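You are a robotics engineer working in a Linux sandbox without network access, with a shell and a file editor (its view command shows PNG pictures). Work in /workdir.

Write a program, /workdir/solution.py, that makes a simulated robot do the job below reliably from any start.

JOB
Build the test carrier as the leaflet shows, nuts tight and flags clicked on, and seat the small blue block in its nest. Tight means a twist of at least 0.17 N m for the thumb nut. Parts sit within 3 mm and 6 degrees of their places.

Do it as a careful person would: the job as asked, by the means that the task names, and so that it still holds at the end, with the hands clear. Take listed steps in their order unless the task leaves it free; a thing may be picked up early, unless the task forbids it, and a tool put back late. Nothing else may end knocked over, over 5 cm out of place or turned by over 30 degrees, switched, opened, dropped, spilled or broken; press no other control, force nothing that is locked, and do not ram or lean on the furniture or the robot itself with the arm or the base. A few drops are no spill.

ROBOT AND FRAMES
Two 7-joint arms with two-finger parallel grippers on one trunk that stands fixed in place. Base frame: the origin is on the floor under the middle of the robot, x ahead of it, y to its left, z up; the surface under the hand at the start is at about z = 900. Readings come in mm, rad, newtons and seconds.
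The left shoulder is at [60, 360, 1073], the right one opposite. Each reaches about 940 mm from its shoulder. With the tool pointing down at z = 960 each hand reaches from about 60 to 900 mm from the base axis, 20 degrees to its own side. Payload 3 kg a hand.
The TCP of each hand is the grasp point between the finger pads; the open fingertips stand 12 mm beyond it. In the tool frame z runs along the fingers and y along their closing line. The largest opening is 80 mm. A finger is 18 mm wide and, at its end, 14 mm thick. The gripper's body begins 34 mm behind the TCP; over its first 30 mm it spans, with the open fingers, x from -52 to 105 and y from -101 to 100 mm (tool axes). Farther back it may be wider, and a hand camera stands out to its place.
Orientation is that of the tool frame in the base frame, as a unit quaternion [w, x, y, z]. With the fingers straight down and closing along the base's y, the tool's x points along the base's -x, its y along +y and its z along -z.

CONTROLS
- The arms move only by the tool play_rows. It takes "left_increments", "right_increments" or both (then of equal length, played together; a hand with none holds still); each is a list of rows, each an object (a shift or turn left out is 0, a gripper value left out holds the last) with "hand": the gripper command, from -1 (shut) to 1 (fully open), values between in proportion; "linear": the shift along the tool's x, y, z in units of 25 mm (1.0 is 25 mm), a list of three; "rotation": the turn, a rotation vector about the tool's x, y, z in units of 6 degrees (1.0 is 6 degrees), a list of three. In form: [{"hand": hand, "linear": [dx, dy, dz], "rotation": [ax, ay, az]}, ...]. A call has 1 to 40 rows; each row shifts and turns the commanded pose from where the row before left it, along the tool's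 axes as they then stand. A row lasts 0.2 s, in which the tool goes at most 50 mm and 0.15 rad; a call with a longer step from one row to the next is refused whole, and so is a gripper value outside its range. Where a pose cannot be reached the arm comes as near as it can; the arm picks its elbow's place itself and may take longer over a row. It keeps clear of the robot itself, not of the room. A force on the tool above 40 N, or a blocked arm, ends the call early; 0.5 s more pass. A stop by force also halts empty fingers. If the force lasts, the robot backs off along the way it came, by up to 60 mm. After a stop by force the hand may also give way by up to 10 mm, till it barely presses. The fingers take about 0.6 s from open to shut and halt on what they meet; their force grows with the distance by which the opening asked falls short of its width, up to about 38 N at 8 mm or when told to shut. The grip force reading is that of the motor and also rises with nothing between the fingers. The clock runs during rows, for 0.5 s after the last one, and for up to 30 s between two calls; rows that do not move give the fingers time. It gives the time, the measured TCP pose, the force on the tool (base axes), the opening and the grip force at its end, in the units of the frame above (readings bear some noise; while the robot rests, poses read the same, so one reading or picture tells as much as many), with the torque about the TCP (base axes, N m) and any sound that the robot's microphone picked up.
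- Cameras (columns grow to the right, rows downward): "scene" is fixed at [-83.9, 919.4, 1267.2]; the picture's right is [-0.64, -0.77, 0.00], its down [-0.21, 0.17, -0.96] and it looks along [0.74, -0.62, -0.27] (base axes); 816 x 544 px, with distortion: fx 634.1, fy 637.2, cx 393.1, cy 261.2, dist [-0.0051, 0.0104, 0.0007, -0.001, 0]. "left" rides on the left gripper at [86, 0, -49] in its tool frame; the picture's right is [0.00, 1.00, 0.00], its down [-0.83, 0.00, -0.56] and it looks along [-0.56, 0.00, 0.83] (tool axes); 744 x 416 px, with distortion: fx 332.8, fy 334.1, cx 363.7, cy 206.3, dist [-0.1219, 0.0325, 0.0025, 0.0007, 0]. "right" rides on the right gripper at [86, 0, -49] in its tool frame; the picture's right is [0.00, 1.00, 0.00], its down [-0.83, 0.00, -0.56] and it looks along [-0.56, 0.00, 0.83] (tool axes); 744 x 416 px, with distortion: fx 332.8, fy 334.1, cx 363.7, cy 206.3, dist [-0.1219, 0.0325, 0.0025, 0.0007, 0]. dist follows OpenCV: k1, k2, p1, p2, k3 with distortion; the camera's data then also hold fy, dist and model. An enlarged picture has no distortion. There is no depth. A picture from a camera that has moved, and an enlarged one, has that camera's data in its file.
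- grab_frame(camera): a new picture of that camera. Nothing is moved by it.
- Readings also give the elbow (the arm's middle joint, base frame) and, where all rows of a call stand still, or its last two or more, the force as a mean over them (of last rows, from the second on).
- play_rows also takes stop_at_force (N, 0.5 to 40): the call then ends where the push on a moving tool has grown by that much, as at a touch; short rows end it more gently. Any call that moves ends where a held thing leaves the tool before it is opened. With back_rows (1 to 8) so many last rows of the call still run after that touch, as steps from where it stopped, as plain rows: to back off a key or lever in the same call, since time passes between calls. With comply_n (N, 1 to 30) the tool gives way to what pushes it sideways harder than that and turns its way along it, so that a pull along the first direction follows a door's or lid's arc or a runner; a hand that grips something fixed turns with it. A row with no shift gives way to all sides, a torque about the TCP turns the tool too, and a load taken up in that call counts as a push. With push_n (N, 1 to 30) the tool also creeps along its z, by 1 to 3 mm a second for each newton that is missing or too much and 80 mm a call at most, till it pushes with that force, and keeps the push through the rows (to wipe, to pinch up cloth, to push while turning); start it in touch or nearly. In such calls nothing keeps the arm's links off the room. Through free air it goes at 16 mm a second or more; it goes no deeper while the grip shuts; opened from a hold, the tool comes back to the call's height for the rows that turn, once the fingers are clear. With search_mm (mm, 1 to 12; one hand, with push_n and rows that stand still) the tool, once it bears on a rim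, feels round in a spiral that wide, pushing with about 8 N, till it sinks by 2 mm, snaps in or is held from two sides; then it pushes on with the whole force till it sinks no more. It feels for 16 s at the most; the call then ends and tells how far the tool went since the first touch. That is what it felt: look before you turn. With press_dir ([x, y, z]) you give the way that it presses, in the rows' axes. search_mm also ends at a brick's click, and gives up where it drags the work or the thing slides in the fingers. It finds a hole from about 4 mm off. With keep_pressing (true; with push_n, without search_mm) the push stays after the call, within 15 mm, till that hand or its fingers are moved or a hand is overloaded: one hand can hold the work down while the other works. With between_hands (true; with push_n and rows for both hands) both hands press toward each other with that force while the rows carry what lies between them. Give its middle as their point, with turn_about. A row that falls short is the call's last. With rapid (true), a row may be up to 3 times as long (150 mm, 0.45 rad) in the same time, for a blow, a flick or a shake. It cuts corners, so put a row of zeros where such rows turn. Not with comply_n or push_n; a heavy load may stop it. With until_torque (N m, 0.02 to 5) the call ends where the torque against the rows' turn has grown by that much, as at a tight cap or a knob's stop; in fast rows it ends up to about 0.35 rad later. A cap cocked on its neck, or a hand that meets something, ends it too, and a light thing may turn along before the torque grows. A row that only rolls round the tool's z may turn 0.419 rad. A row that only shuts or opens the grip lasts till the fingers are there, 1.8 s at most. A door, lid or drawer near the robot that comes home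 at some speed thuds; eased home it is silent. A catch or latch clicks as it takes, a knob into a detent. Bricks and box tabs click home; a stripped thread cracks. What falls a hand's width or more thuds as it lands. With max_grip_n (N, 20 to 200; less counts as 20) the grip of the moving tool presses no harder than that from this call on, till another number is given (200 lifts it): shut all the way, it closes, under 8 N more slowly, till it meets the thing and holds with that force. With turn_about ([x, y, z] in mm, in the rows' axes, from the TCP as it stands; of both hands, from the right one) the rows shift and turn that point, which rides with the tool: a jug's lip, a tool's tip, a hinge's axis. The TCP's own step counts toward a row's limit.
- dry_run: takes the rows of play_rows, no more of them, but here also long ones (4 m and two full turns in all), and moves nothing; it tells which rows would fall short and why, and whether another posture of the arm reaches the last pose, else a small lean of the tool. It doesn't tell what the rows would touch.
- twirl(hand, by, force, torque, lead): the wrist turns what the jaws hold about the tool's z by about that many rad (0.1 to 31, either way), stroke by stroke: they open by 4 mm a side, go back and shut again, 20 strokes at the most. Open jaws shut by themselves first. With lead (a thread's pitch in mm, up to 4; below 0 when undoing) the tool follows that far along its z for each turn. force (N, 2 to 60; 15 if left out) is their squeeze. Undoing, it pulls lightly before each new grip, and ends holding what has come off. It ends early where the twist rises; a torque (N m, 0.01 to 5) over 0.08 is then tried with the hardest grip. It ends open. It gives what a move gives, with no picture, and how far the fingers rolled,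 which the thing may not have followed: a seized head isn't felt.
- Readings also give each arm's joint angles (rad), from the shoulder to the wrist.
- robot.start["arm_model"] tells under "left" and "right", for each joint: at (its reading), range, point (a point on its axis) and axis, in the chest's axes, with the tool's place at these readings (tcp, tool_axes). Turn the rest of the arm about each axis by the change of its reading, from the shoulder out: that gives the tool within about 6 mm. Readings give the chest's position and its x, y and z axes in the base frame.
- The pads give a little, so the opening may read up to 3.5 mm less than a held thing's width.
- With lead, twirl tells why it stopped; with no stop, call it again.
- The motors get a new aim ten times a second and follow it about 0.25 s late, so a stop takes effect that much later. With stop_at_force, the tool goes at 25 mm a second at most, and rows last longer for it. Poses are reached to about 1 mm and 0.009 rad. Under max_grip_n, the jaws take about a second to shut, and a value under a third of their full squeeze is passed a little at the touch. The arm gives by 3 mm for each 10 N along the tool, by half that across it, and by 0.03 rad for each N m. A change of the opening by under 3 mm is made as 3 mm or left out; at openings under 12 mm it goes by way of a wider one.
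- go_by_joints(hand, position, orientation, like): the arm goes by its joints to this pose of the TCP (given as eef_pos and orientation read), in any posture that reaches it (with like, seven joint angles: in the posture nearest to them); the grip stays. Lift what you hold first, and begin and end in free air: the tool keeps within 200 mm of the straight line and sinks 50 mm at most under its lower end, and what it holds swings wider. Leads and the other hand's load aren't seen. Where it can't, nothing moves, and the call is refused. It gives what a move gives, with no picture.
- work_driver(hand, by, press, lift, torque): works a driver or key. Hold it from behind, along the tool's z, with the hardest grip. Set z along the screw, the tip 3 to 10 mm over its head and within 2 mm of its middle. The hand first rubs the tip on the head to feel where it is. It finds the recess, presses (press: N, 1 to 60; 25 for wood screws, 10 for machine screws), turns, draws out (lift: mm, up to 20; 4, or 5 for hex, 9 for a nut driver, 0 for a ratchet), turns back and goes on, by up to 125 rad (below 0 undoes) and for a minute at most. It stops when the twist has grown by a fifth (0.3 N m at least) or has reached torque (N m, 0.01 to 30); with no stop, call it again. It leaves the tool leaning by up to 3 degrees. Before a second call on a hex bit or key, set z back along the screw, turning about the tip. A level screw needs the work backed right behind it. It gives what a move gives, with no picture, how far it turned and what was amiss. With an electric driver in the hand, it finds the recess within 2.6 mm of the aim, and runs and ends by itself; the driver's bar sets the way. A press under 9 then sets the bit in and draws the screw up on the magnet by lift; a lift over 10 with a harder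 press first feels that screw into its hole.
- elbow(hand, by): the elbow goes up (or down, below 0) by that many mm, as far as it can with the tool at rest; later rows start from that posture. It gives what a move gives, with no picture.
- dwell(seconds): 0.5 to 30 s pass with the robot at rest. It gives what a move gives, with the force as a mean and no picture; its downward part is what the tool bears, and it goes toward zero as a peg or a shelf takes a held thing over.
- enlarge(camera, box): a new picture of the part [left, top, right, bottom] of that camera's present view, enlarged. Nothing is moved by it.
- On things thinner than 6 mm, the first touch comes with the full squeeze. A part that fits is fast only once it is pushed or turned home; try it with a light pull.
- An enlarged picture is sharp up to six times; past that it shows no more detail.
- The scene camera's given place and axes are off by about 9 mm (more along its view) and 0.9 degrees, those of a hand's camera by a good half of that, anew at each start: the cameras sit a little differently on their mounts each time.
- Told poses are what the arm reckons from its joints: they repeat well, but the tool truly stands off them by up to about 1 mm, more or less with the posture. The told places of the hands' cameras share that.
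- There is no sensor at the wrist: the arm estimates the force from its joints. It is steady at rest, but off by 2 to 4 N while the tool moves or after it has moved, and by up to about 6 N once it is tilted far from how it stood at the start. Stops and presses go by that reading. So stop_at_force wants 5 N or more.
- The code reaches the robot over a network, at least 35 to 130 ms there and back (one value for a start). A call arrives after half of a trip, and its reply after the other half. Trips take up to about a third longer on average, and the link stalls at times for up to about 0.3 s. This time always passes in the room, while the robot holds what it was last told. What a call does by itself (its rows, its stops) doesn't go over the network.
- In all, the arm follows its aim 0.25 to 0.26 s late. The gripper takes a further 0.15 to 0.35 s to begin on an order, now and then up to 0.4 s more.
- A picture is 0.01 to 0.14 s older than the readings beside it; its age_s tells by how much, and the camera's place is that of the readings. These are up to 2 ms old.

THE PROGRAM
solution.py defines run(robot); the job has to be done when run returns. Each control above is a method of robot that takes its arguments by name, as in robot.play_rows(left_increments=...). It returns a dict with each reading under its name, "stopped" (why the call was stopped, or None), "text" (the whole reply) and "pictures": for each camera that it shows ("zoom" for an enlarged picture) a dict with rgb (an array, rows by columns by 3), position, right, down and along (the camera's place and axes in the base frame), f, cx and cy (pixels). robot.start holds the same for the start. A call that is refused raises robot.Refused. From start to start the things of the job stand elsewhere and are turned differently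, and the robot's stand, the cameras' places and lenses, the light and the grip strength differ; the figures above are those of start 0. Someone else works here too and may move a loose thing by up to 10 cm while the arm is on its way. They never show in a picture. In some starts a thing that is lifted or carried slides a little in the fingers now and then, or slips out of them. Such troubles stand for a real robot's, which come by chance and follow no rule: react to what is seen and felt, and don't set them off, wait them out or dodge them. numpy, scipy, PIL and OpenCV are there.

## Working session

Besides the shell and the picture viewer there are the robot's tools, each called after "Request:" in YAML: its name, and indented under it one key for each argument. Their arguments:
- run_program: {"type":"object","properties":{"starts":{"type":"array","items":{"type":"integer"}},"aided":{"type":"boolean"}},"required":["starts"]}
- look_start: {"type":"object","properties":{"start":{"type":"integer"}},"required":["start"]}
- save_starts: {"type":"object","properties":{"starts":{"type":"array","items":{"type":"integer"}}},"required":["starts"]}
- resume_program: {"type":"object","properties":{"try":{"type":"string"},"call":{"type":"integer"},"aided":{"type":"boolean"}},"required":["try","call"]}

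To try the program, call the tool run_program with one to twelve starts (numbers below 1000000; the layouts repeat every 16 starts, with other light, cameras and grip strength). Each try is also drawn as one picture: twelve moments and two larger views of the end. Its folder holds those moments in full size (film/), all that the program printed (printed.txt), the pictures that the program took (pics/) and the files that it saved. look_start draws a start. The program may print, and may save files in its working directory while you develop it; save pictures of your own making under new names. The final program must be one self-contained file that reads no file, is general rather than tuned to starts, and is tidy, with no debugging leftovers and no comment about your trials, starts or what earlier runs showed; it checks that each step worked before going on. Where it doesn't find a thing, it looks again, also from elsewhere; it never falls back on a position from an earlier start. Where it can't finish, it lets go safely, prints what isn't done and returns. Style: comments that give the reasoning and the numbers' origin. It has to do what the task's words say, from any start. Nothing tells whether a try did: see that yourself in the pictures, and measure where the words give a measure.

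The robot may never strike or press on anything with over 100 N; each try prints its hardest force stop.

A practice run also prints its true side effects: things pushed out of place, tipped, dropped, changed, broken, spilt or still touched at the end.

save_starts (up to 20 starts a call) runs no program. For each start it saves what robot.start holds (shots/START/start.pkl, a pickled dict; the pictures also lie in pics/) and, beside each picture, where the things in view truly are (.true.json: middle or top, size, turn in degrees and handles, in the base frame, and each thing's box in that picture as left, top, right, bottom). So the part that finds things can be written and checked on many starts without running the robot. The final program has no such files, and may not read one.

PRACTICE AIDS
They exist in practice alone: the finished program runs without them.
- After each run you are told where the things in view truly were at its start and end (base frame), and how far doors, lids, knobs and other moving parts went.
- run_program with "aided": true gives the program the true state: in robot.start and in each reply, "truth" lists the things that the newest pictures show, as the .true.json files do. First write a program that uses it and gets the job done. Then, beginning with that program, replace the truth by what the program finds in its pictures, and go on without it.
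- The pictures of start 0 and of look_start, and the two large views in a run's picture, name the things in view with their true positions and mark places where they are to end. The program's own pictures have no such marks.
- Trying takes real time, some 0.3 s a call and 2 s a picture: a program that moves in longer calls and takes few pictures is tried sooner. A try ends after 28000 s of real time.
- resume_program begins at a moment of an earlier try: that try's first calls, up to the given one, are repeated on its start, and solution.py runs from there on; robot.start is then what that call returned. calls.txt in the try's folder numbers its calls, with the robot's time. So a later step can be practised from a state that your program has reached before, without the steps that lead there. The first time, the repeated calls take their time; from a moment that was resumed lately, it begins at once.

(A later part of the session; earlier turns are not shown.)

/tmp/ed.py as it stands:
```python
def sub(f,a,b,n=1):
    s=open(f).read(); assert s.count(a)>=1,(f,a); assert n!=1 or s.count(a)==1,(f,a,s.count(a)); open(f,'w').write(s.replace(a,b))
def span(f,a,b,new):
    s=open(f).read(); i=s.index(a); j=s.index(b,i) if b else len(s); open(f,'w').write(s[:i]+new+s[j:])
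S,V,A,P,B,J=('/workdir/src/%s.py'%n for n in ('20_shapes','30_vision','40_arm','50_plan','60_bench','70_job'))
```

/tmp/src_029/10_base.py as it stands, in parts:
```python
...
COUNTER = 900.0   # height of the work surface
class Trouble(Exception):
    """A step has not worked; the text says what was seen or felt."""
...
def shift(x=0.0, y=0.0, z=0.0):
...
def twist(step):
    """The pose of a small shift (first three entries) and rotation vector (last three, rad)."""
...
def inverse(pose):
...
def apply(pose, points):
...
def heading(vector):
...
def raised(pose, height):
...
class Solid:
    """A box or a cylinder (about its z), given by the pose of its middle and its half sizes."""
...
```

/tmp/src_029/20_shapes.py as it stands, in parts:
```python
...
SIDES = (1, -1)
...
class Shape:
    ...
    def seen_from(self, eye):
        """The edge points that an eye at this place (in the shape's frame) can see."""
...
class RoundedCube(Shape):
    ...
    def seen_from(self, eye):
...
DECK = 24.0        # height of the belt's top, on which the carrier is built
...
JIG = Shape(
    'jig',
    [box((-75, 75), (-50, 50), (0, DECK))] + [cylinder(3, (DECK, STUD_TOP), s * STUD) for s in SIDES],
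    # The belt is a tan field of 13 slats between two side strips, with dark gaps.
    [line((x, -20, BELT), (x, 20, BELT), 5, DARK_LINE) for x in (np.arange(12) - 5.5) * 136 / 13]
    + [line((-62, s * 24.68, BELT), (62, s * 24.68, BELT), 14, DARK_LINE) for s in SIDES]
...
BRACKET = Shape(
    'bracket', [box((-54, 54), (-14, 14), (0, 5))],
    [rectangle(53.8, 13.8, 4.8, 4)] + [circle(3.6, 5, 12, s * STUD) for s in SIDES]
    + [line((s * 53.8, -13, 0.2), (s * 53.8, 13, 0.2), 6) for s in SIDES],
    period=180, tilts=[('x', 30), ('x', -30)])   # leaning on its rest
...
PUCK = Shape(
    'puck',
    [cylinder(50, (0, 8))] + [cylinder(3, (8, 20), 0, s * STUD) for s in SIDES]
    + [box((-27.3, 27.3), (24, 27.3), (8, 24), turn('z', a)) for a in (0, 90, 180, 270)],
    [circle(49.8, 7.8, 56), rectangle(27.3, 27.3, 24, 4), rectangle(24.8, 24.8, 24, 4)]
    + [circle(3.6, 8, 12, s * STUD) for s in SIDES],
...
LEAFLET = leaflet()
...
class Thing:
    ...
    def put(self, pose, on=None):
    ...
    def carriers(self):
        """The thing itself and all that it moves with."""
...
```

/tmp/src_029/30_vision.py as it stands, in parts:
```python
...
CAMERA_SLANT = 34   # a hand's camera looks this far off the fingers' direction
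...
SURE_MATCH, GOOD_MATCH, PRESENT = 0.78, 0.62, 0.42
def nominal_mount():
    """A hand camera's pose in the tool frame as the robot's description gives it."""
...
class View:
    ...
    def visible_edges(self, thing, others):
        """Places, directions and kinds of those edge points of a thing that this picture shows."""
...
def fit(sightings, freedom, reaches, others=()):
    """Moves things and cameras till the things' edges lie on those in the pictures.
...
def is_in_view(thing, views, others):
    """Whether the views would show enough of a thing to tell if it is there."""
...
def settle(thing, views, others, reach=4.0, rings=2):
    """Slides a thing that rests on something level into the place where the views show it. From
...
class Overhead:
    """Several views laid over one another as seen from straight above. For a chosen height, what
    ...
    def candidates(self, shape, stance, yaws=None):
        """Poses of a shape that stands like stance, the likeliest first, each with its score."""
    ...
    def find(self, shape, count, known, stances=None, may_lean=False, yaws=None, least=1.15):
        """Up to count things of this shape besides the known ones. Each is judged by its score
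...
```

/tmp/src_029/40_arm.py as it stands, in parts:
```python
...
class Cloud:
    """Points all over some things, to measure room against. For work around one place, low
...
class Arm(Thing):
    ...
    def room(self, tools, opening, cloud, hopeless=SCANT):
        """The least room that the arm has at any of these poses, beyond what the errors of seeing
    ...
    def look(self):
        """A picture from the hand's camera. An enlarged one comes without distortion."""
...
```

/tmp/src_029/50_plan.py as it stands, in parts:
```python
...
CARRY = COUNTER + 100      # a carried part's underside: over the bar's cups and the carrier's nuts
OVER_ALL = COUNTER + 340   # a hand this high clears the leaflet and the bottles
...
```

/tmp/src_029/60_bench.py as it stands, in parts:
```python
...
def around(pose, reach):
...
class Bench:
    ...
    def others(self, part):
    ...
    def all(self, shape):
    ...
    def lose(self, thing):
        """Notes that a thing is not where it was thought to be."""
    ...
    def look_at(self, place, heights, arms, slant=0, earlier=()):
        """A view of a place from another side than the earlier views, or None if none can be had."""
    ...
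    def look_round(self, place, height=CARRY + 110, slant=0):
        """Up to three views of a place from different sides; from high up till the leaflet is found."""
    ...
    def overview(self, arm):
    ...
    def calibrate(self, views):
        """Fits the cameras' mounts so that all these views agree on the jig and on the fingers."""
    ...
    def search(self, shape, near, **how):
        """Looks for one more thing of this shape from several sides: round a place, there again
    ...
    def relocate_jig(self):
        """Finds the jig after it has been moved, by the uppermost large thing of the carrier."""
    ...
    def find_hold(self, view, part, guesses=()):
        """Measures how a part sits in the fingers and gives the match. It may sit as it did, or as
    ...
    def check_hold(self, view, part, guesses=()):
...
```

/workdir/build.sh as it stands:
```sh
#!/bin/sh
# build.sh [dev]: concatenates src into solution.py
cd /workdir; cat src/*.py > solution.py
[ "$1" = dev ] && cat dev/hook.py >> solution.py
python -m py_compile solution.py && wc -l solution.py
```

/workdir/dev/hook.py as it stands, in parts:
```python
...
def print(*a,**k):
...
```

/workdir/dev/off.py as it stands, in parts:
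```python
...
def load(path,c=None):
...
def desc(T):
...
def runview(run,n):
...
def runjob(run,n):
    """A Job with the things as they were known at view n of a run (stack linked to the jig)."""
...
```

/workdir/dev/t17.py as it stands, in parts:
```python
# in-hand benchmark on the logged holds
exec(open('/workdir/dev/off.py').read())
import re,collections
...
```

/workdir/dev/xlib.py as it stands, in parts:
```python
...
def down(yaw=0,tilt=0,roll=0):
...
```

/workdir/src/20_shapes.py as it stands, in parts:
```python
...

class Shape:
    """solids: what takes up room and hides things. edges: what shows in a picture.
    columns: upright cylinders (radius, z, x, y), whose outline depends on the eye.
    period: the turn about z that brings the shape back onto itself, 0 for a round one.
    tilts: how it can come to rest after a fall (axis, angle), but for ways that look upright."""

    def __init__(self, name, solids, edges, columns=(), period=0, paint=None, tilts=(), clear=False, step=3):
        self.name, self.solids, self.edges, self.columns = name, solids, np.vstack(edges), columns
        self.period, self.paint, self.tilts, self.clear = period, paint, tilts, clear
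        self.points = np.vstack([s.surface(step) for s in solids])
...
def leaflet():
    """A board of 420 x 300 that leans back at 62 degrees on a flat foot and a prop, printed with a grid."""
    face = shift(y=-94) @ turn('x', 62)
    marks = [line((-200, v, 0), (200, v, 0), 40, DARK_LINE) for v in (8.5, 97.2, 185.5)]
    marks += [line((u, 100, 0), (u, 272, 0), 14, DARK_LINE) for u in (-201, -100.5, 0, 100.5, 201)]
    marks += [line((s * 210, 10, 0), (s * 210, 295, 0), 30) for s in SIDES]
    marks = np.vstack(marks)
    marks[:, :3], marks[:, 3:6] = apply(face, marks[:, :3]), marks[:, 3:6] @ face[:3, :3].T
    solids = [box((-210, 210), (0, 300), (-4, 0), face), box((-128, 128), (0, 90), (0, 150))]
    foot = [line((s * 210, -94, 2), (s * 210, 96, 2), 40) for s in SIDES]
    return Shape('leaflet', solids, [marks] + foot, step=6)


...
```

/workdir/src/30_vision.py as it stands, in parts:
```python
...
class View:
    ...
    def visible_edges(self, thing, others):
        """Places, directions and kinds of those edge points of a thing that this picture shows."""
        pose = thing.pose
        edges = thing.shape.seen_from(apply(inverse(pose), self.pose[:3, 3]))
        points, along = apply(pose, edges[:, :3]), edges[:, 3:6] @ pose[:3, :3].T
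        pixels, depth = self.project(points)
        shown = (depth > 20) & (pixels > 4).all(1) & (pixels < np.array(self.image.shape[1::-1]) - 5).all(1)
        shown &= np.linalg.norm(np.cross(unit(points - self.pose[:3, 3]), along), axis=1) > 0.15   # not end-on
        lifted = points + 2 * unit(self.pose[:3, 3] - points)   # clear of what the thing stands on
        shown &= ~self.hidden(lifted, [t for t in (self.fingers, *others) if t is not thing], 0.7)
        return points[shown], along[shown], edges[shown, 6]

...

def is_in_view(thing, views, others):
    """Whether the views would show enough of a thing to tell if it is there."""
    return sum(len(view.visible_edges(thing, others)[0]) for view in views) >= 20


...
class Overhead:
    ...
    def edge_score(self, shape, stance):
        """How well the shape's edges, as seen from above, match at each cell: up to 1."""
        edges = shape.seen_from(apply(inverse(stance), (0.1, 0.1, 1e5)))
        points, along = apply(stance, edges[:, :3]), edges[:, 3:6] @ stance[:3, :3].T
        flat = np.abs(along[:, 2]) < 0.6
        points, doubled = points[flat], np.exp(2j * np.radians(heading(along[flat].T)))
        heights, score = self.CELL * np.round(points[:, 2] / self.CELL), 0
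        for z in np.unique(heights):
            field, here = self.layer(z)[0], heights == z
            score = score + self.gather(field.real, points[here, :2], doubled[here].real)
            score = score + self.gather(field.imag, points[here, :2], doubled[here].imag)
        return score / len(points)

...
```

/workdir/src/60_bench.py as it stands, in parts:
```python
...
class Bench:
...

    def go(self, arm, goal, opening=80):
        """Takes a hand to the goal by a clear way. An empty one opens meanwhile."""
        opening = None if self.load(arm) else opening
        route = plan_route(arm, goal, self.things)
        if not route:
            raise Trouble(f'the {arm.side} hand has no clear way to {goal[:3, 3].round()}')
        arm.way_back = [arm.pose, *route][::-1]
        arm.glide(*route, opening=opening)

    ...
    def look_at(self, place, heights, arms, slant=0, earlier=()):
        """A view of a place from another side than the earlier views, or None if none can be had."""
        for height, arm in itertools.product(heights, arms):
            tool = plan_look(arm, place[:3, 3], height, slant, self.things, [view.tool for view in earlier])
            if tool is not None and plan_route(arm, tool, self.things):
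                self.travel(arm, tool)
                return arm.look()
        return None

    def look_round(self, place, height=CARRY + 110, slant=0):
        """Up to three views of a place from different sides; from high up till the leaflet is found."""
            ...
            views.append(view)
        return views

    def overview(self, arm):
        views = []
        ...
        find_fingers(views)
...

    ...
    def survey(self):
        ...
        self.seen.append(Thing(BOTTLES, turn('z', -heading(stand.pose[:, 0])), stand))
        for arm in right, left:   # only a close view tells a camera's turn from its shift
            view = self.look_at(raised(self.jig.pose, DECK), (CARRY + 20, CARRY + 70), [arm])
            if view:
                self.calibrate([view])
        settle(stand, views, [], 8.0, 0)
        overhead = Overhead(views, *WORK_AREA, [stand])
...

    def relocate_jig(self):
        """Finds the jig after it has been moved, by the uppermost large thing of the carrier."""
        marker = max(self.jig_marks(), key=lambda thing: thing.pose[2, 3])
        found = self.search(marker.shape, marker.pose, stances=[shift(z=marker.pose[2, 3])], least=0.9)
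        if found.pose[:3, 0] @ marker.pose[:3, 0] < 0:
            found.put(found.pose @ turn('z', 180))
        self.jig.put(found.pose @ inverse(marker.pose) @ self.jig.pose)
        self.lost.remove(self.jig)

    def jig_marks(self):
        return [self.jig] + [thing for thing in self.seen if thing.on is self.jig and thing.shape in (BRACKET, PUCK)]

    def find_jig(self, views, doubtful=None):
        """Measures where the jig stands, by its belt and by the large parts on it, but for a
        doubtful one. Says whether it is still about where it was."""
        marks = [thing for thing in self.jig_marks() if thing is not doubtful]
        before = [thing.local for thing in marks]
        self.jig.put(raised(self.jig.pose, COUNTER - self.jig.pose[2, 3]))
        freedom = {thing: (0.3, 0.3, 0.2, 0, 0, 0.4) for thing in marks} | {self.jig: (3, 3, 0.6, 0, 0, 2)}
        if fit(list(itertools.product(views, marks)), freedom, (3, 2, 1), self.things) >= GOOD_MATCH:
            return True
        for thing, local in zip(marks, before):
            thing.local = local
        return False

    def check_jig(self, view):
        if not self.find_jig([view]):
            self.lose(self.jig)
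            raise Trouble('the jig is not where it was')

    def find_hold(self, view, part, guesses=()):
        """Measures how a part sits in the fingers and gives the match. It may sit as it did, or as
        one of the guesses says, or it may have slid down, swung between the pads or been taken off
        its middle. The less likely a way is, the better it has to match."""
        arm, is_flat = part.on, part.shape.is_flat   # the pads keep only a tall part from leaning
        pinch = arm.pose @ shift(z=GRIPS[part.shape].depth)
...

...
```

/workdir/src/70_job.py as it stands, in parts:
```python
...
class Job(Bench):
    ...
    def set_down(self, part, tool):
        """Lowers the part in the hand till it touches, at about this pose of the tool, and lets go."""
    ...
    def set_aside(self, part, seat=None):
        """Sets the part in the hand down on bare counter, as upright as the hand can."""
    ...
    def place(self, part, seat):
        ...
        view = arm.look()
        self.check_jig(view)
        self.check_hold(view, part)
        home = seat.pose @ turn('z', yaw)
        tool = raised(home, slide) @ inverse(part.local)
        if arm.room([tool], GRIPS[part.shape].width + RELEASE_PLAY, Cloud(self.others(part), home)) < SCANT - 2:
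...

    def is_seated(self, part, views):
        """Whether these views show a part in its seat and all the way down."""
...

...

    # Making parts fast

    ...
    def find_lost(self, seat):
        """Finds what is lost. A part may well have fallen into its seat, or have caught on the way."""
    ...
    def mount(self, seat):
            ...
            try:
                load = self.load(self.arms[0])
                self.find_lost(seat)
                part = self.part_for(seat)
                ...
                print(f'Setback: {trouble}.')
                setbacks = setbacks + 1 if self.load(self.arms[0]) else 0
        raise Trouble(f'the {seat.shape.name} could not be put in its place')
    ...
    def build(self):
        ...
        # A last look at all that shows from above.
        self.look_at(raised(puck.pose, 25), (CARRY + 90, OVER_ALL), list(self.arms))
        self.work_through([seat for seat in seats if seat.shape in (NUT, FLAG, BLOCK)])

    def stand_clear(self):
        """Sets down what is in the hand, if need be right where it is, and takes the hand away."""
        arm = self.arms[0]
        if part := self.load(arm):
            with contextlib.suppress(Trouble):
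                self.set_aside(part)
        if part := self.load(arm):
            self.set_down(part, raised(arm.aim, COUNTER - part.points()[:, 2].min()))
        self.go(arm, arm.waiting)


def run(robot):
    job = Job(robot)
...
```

```bash
cd /workdir; cat > /tmp/p1.py <<'E'
exec(open('/tmp/ed.py').read())
# shapes: assembly
open(S,'a').write('''

def assembly(base, things):
    """One shape, in the base's frame, of the base and those of the things that sit on it."""
    solids, edges = [], []
    for thing in things:
        if base in thing.carriers():
            pose, own = inverse(base.pose) @ thing.pose, thing.shape.edges
            solids += [Solid(pose @ solid.pose, solid.half, solid.is_round) for solid in thing.shape.solids]
            edges.append(moved_edges(pose, own))
    return Shape(base.shape.name, solids, edges, period=360)
'''.replace("pose, own = inverse(base.pose) @ thing.pose, thing.shape.edges","pose = inverse(base.pose) @ thing.pose").replace("moved_edges(pose, own)","carried(pose, thing.shape.edges)"))
sub(S,'''class Shape:
    """solids''','''def carried(pose, edges):
    return np.c_[apply(pose, edges[:, :3]), edges[:, 3:6] @ pose[:3, :3].T, edges[:, 6]]


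class Shape:
    """solids''')
sub(S,'''    marks = np.vstack(marks)
    marks[:, :3], marks[:, 3:6] = apply(face, marks[:, :3]), marks[:, 3:6] @ face[:3, :3].T
''','')
sub(S,"[marks] + foot, step=6","[carried(face, np.vstack(marks))] + foot, step=6")
sub(V,'''        pose = thing.pose
        edges = thing.shape.seen_from(apply(inverse(pose), self.pose[:3, 3]))
        points, along = apply(pose, edges[:, :3]), edges[:, 3:6] @ pose[:3, :3].T
''','''        edges = carried(thing.pose, thing.shape.seen_from(apply(inverse(thing.pose), self.pose[:3, 3])))
        points, along = edges[:, :3], edges[:, 3:6]
''')
sub(V,'''        edges = shape.seen_from(apply(inverse(stance), (0.1, 0.1, 1e5)))
        points, along = apply(stance, edges[:, :3]), edges[:, 3:6] @ stance[:3, :3].T
        flat = np.abs(along[:, 2]) < 0.6
        points, doubled = points[flat], np.exp(2j * np.radians(heading(along[flat].T)))
''','''        edges = carried(stance, shape.seen_from(apply(inverse(stance), (0.1, 0.1, 1e5))))
        edges = edges[np.abs(edges[:, 5]) < 0.6]   # steep ones show as points
        points, doubled = edges[:, :3], np.exp(2j * np.radians(heading(edges[:, 3:5].T)))
''')
sub(V,'''def is_in_view(thing, views, others):
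    """Whether the views would show enough of a thing to tell if it is there."""
    return sum(len(view.visible_edges(thing, others)[0]) for view in views) >= 20
''','''def is_in_view(thing, views, others, least=20):
    """Whether the views would show enough of a thing's edge points to tell if it is there."""
    return sum(len(view.visible_edges(thing, others)[0]) for view in views) >= least
''')
# bench
span(B,'    def look_round(','    def overview(','''    def look_round(self, place, height=CARRY + 110, slant=0, arms=None):
        """Up to three views of a place from different sides; from high up till the leaflet is found.
        They are taken with empty hands, as a part in the hand would hide too much."""
        views, heights = [], (height, OVER_ALL) if self.all(LEAFLET) else (OVER_ALL,)
        arms = arms or [arm for arm in self.arms if not self.load(arm)]
        while len(views) < 3 and (view := self.look_at(place, heights, arms, slant, views)):
            views.append(view)
        return views

''')
sub(B,'''        for height, arm in itertools.product(heights, arms):
''','''        for height, arm in itertools.product(heights, sorted(arms, key=self.arms.index)):
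''')
sub(B,'''        for arm in right, left:   # only a close view tells a camera's turn from its shift
            view = self.look_at(raised(self.jig.pose, DECK), (CARRY + 20, CARRY + 70), [arm])
            if view:
                self.calibrate([view])
''','''        for arm in right, left:   # only views from several sides tell a camera's turn from its shift
            close = self.look_round(raised(self.jig.pose, DECK), CARRY + 20, 0, [arm])
            self.calibrate(close)
            self.calibrate(close + [view for view in views if view.camera is arm.camera])
''')
span(B,'    def relocate_jig(','    def find_hold(','''    def relocate_jig(self):
        """Finds the jig after it has been moved, together with all that sits on it."""
        yaws = heading(self.jig.pose[:, 0]) + np.arange(-90, 90, 2)
        self.jig.put(self.search(assembly(self.jig, self.seen), self.jig.pose, yaws=yaws, least=0.9).pose)
        self.lost.remove(self.jig)

    def find_jig(self, view, doubtful=None):
        """Measures where the jig stands, by its belt and by the large parts on it, but for a
        doubtful one. Says whether it shows well and about where it was."""
        marks = [thing for thing in self.things if self.jig in (thing, thing.on) and thing is not doubtful]
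        marks = [thing for thing in marks if thing.shape in (JIG, BRACKET, PUCK)]
        before = [thing.local for thing in marks]
        self.jig.put(raised(self.jig.pose, COUNTER - self.jig.pose[2, 3]))
        freedom = {thing: (0.3, 0.3, 0.2, 0, 0, 0.4) for thing in marks} | {self.jig: (3, 3, 0.6, 0, 0, 2)}
        match = fit([(view, thing) for thing in marks], freedom, (3, 2, 1), self.things)
        if match >= GOOD_MATCH and any(is_in_view(thing, [view], self.things, 40) for thing in marks):
            return True
        for thing, local in zip(marks, before):
            thing.local = local
        return False

    def check_jig(self, view):
        """Measures the jig before the hand goes down to it: in this view from where the hand is,
        or from a step aside, as a part in the hand can hide the whole belt."""
        if self.find_jig(view):
            return
        arm = self.arms[0]
        top, opening, cloud = arm.aim, arm.opening, Cloud(self.others(self.load(arm)))
        self.go(arm, max((top @ shift(y=60 * s) for s in SIDES), key=lambda tool: arm.room([tool], 80, cloud)), opening)
        if not self.find_jig(arm.look()):
            self.lose(self.jig)
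            raise Trouble('the jig is not where it was')
        self.go(arm, top, opening)

''')
sub(J,'''        self.check_jig(view)
        self.check_hold(view, part)
''','''        self.check_hold(view, part)
        self.check_jig(view)
''')
span(J,'    def is_seated(','    # Making parts fast','''    def is_seated(self, part, view):
        """Whether a view shows a part in its seat and all the way down."""
        if not self.find_jig(view, part):
            return False
        home = part.local
        match = fit([(view, part)], {part: (0.6, 0.6, 3, 1, 1, 1)}, (3, 2, 1), self.things)
        high, part.local = (part.local - home)[2, 3], home
        return match >= GOOD_MATCH and high < 2

    def inspect(self, part, seat):
        """Checks a part that has been put on: in a picture from where the hand is and, if that
        leaves a doubt, in slanting ones from several sides, which show heights better."""
        if self.is_seated(part, self.arms[0].look()):
            return
        views = self.look_round(part.pose, CARRY + 50, CAMERA_SLANT)
        verdicts = [self.is_seated(part, view) for view in views if is_in_view(part, [view], self.things)]
        if 2 * sum(verdicts) <= len(verdicts):
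            self.lose(part)
            if not any(map(self.find_jig, views)):
                self.lose(self.jig)
            self.find_lost(seat)
            if part.on is None:
                raise Trouble(f'the {part.shape.name} is not in its place')

''')
sub(J,'''                load = self.load(self.arms[0])
                self.find_lost(seat)''','''                load = self.any_load()
                self.find_lost(seat)''')
sub(J,"setbacks = setbacks + 1 if self.load(self.arms[0]) else 0","setbacks = setbacks + 1 if self.any_load() else 0")
span(J,'    def stand_clear(','def run(','''    def stand_clear(self):
        """Sets down what is in a hand, if need be right where it is, and takes the hands away."""
        if part := self.any_load():
            with contextlib.suppress(Trouble):
                self.set_aside(part)
        if part := self.any_load():
            self.set_down(part, raised(part.on.aim, COUNTER - part.points()[:, 2].min()))
        self.go(self.arms[0], self.arms[0].waiting)


''')
sub(B,'''    def go(self, arm''','''    def any_load(self):
        return self.load(self.arms[0]) or self.load(self.arms[1])

    def go(self, arm''')
E
python3 /tmp/p1.py; ./build.sh dev; export OMP_NUM_THREADS=1 OPENBLAS_NUM_THREADS=1; cat > /tmp/b5.py <<'E'
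exec(open('/workdir/dev/off.py').read())
for run,ns,fix in (('029_start1023',(98,99,100),1),('029_start1023',(98,99,100),0),('029_start1014',(16,17,18),0)):
    job,v=runjob(run,ns[0]-3 if '1023' in run else 13)
    views=[runview(run,n) for n in ns]
    cam=views[0].camera
    if fix: cam.local=nominal_mount()@twist(np.r_[-1.1,-2.2,-2.35,np.radians([-1.2,-.15,0])])
    for w in views: w.camera=cam
    for t in v.held: job.seen.remove(t)
    print([t.shape.name for t in job.seen if t.on is job.jig])
    t0=time.time(); whole=assembly(job.jig,job.seen); job.lose(job.jig)
    place=shift(*job.jig.pose[:2,3]+(40,-60),COUNTER)
    o=Overhead(views,*around(place,220+whole.radius),job.all(LEAFLET))
    yaws=heading(job.jig.pose[:,0])+25+np.arange(-90,90,2)
    print(list((desc(p)[:4],s) for p,s in itertools.islice(o.candidates(whole,shift(z=COUNTER),yaws),3)))
    f=o.find(whole,1,job.things,yaws=yaws,least=0.9)
    print(desc(job.jig.pose),[(desc(t.pose),settle(t,views,job.things)) for t in f],time.time()-t0)
E
python3 /tmp/b5.py
```

```text
2160 solution.py
['bracket', 'puck', 'block', 'thumb nut', 'thumb nut', 'flag', 'flag', 'washer', 'washer', 'spacer', 'spacer']
[(array([623.31,  30.66, 900.  ,  80.62]), np.float64(0.5139945149421692))]
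[623.44  28.79 900.54  79.62   0.    -0.  ] [(array([623.5 ,  30.44, 900.  ,  79.87,  -0.  ,  -0.  ]), np.float64(0.796229802513465))] 20.7362117767334
['bracket', 'puck', 'block', 'thumb nut', 'thumb nut', 'flag', 'flag', 'washer', 'washer', 'spacer', 'spacer']
[(array([623.31,  30.66, 900.  ,  80.62]), np.float64(0.48374447226524353))]
[623.44  28.79 900.54  79.62   0.    -0.  ] [(array([623.97,  30.38, 900.  ,  79.85,   0.  ,  -0.  ]), np.float64(0.6198568872987478))] 22.6248140335083
[]
[(array([591.94,  76.15, 900.  ,  73.79]), np.float64(0.6360551714897156)), (array([601.94, 106.15, 900.  ,  71.79]), np.float64(0.3975607752799988)), (array([557.94,  36.15, 900.  , 161.79]), np.float64(0.28744280338287354))]
[594.08  76.29 900.38  74.79   0.    -0.  ] [(array([592.15,  75.52, 900.  ,  73.01,   0.  ,  -0.  ]), np.float64(0.8153846153846154))] 1.7590713500976562
```

```bash
cd /workdir; sed -i 's/(CARRY + 90, OVER_ALL), list(self.arms))/(CARRY + 90, OVER_ALL), self.arms)/' src/70_job.py; ./build.sh dev; rm -rf /tmp/src_031; cp -r src /tmp/src_031; df -h /workdir | tail -1
```

```text
2160 solution.py
/dev/vda        252G   12G   70G  15% /
```

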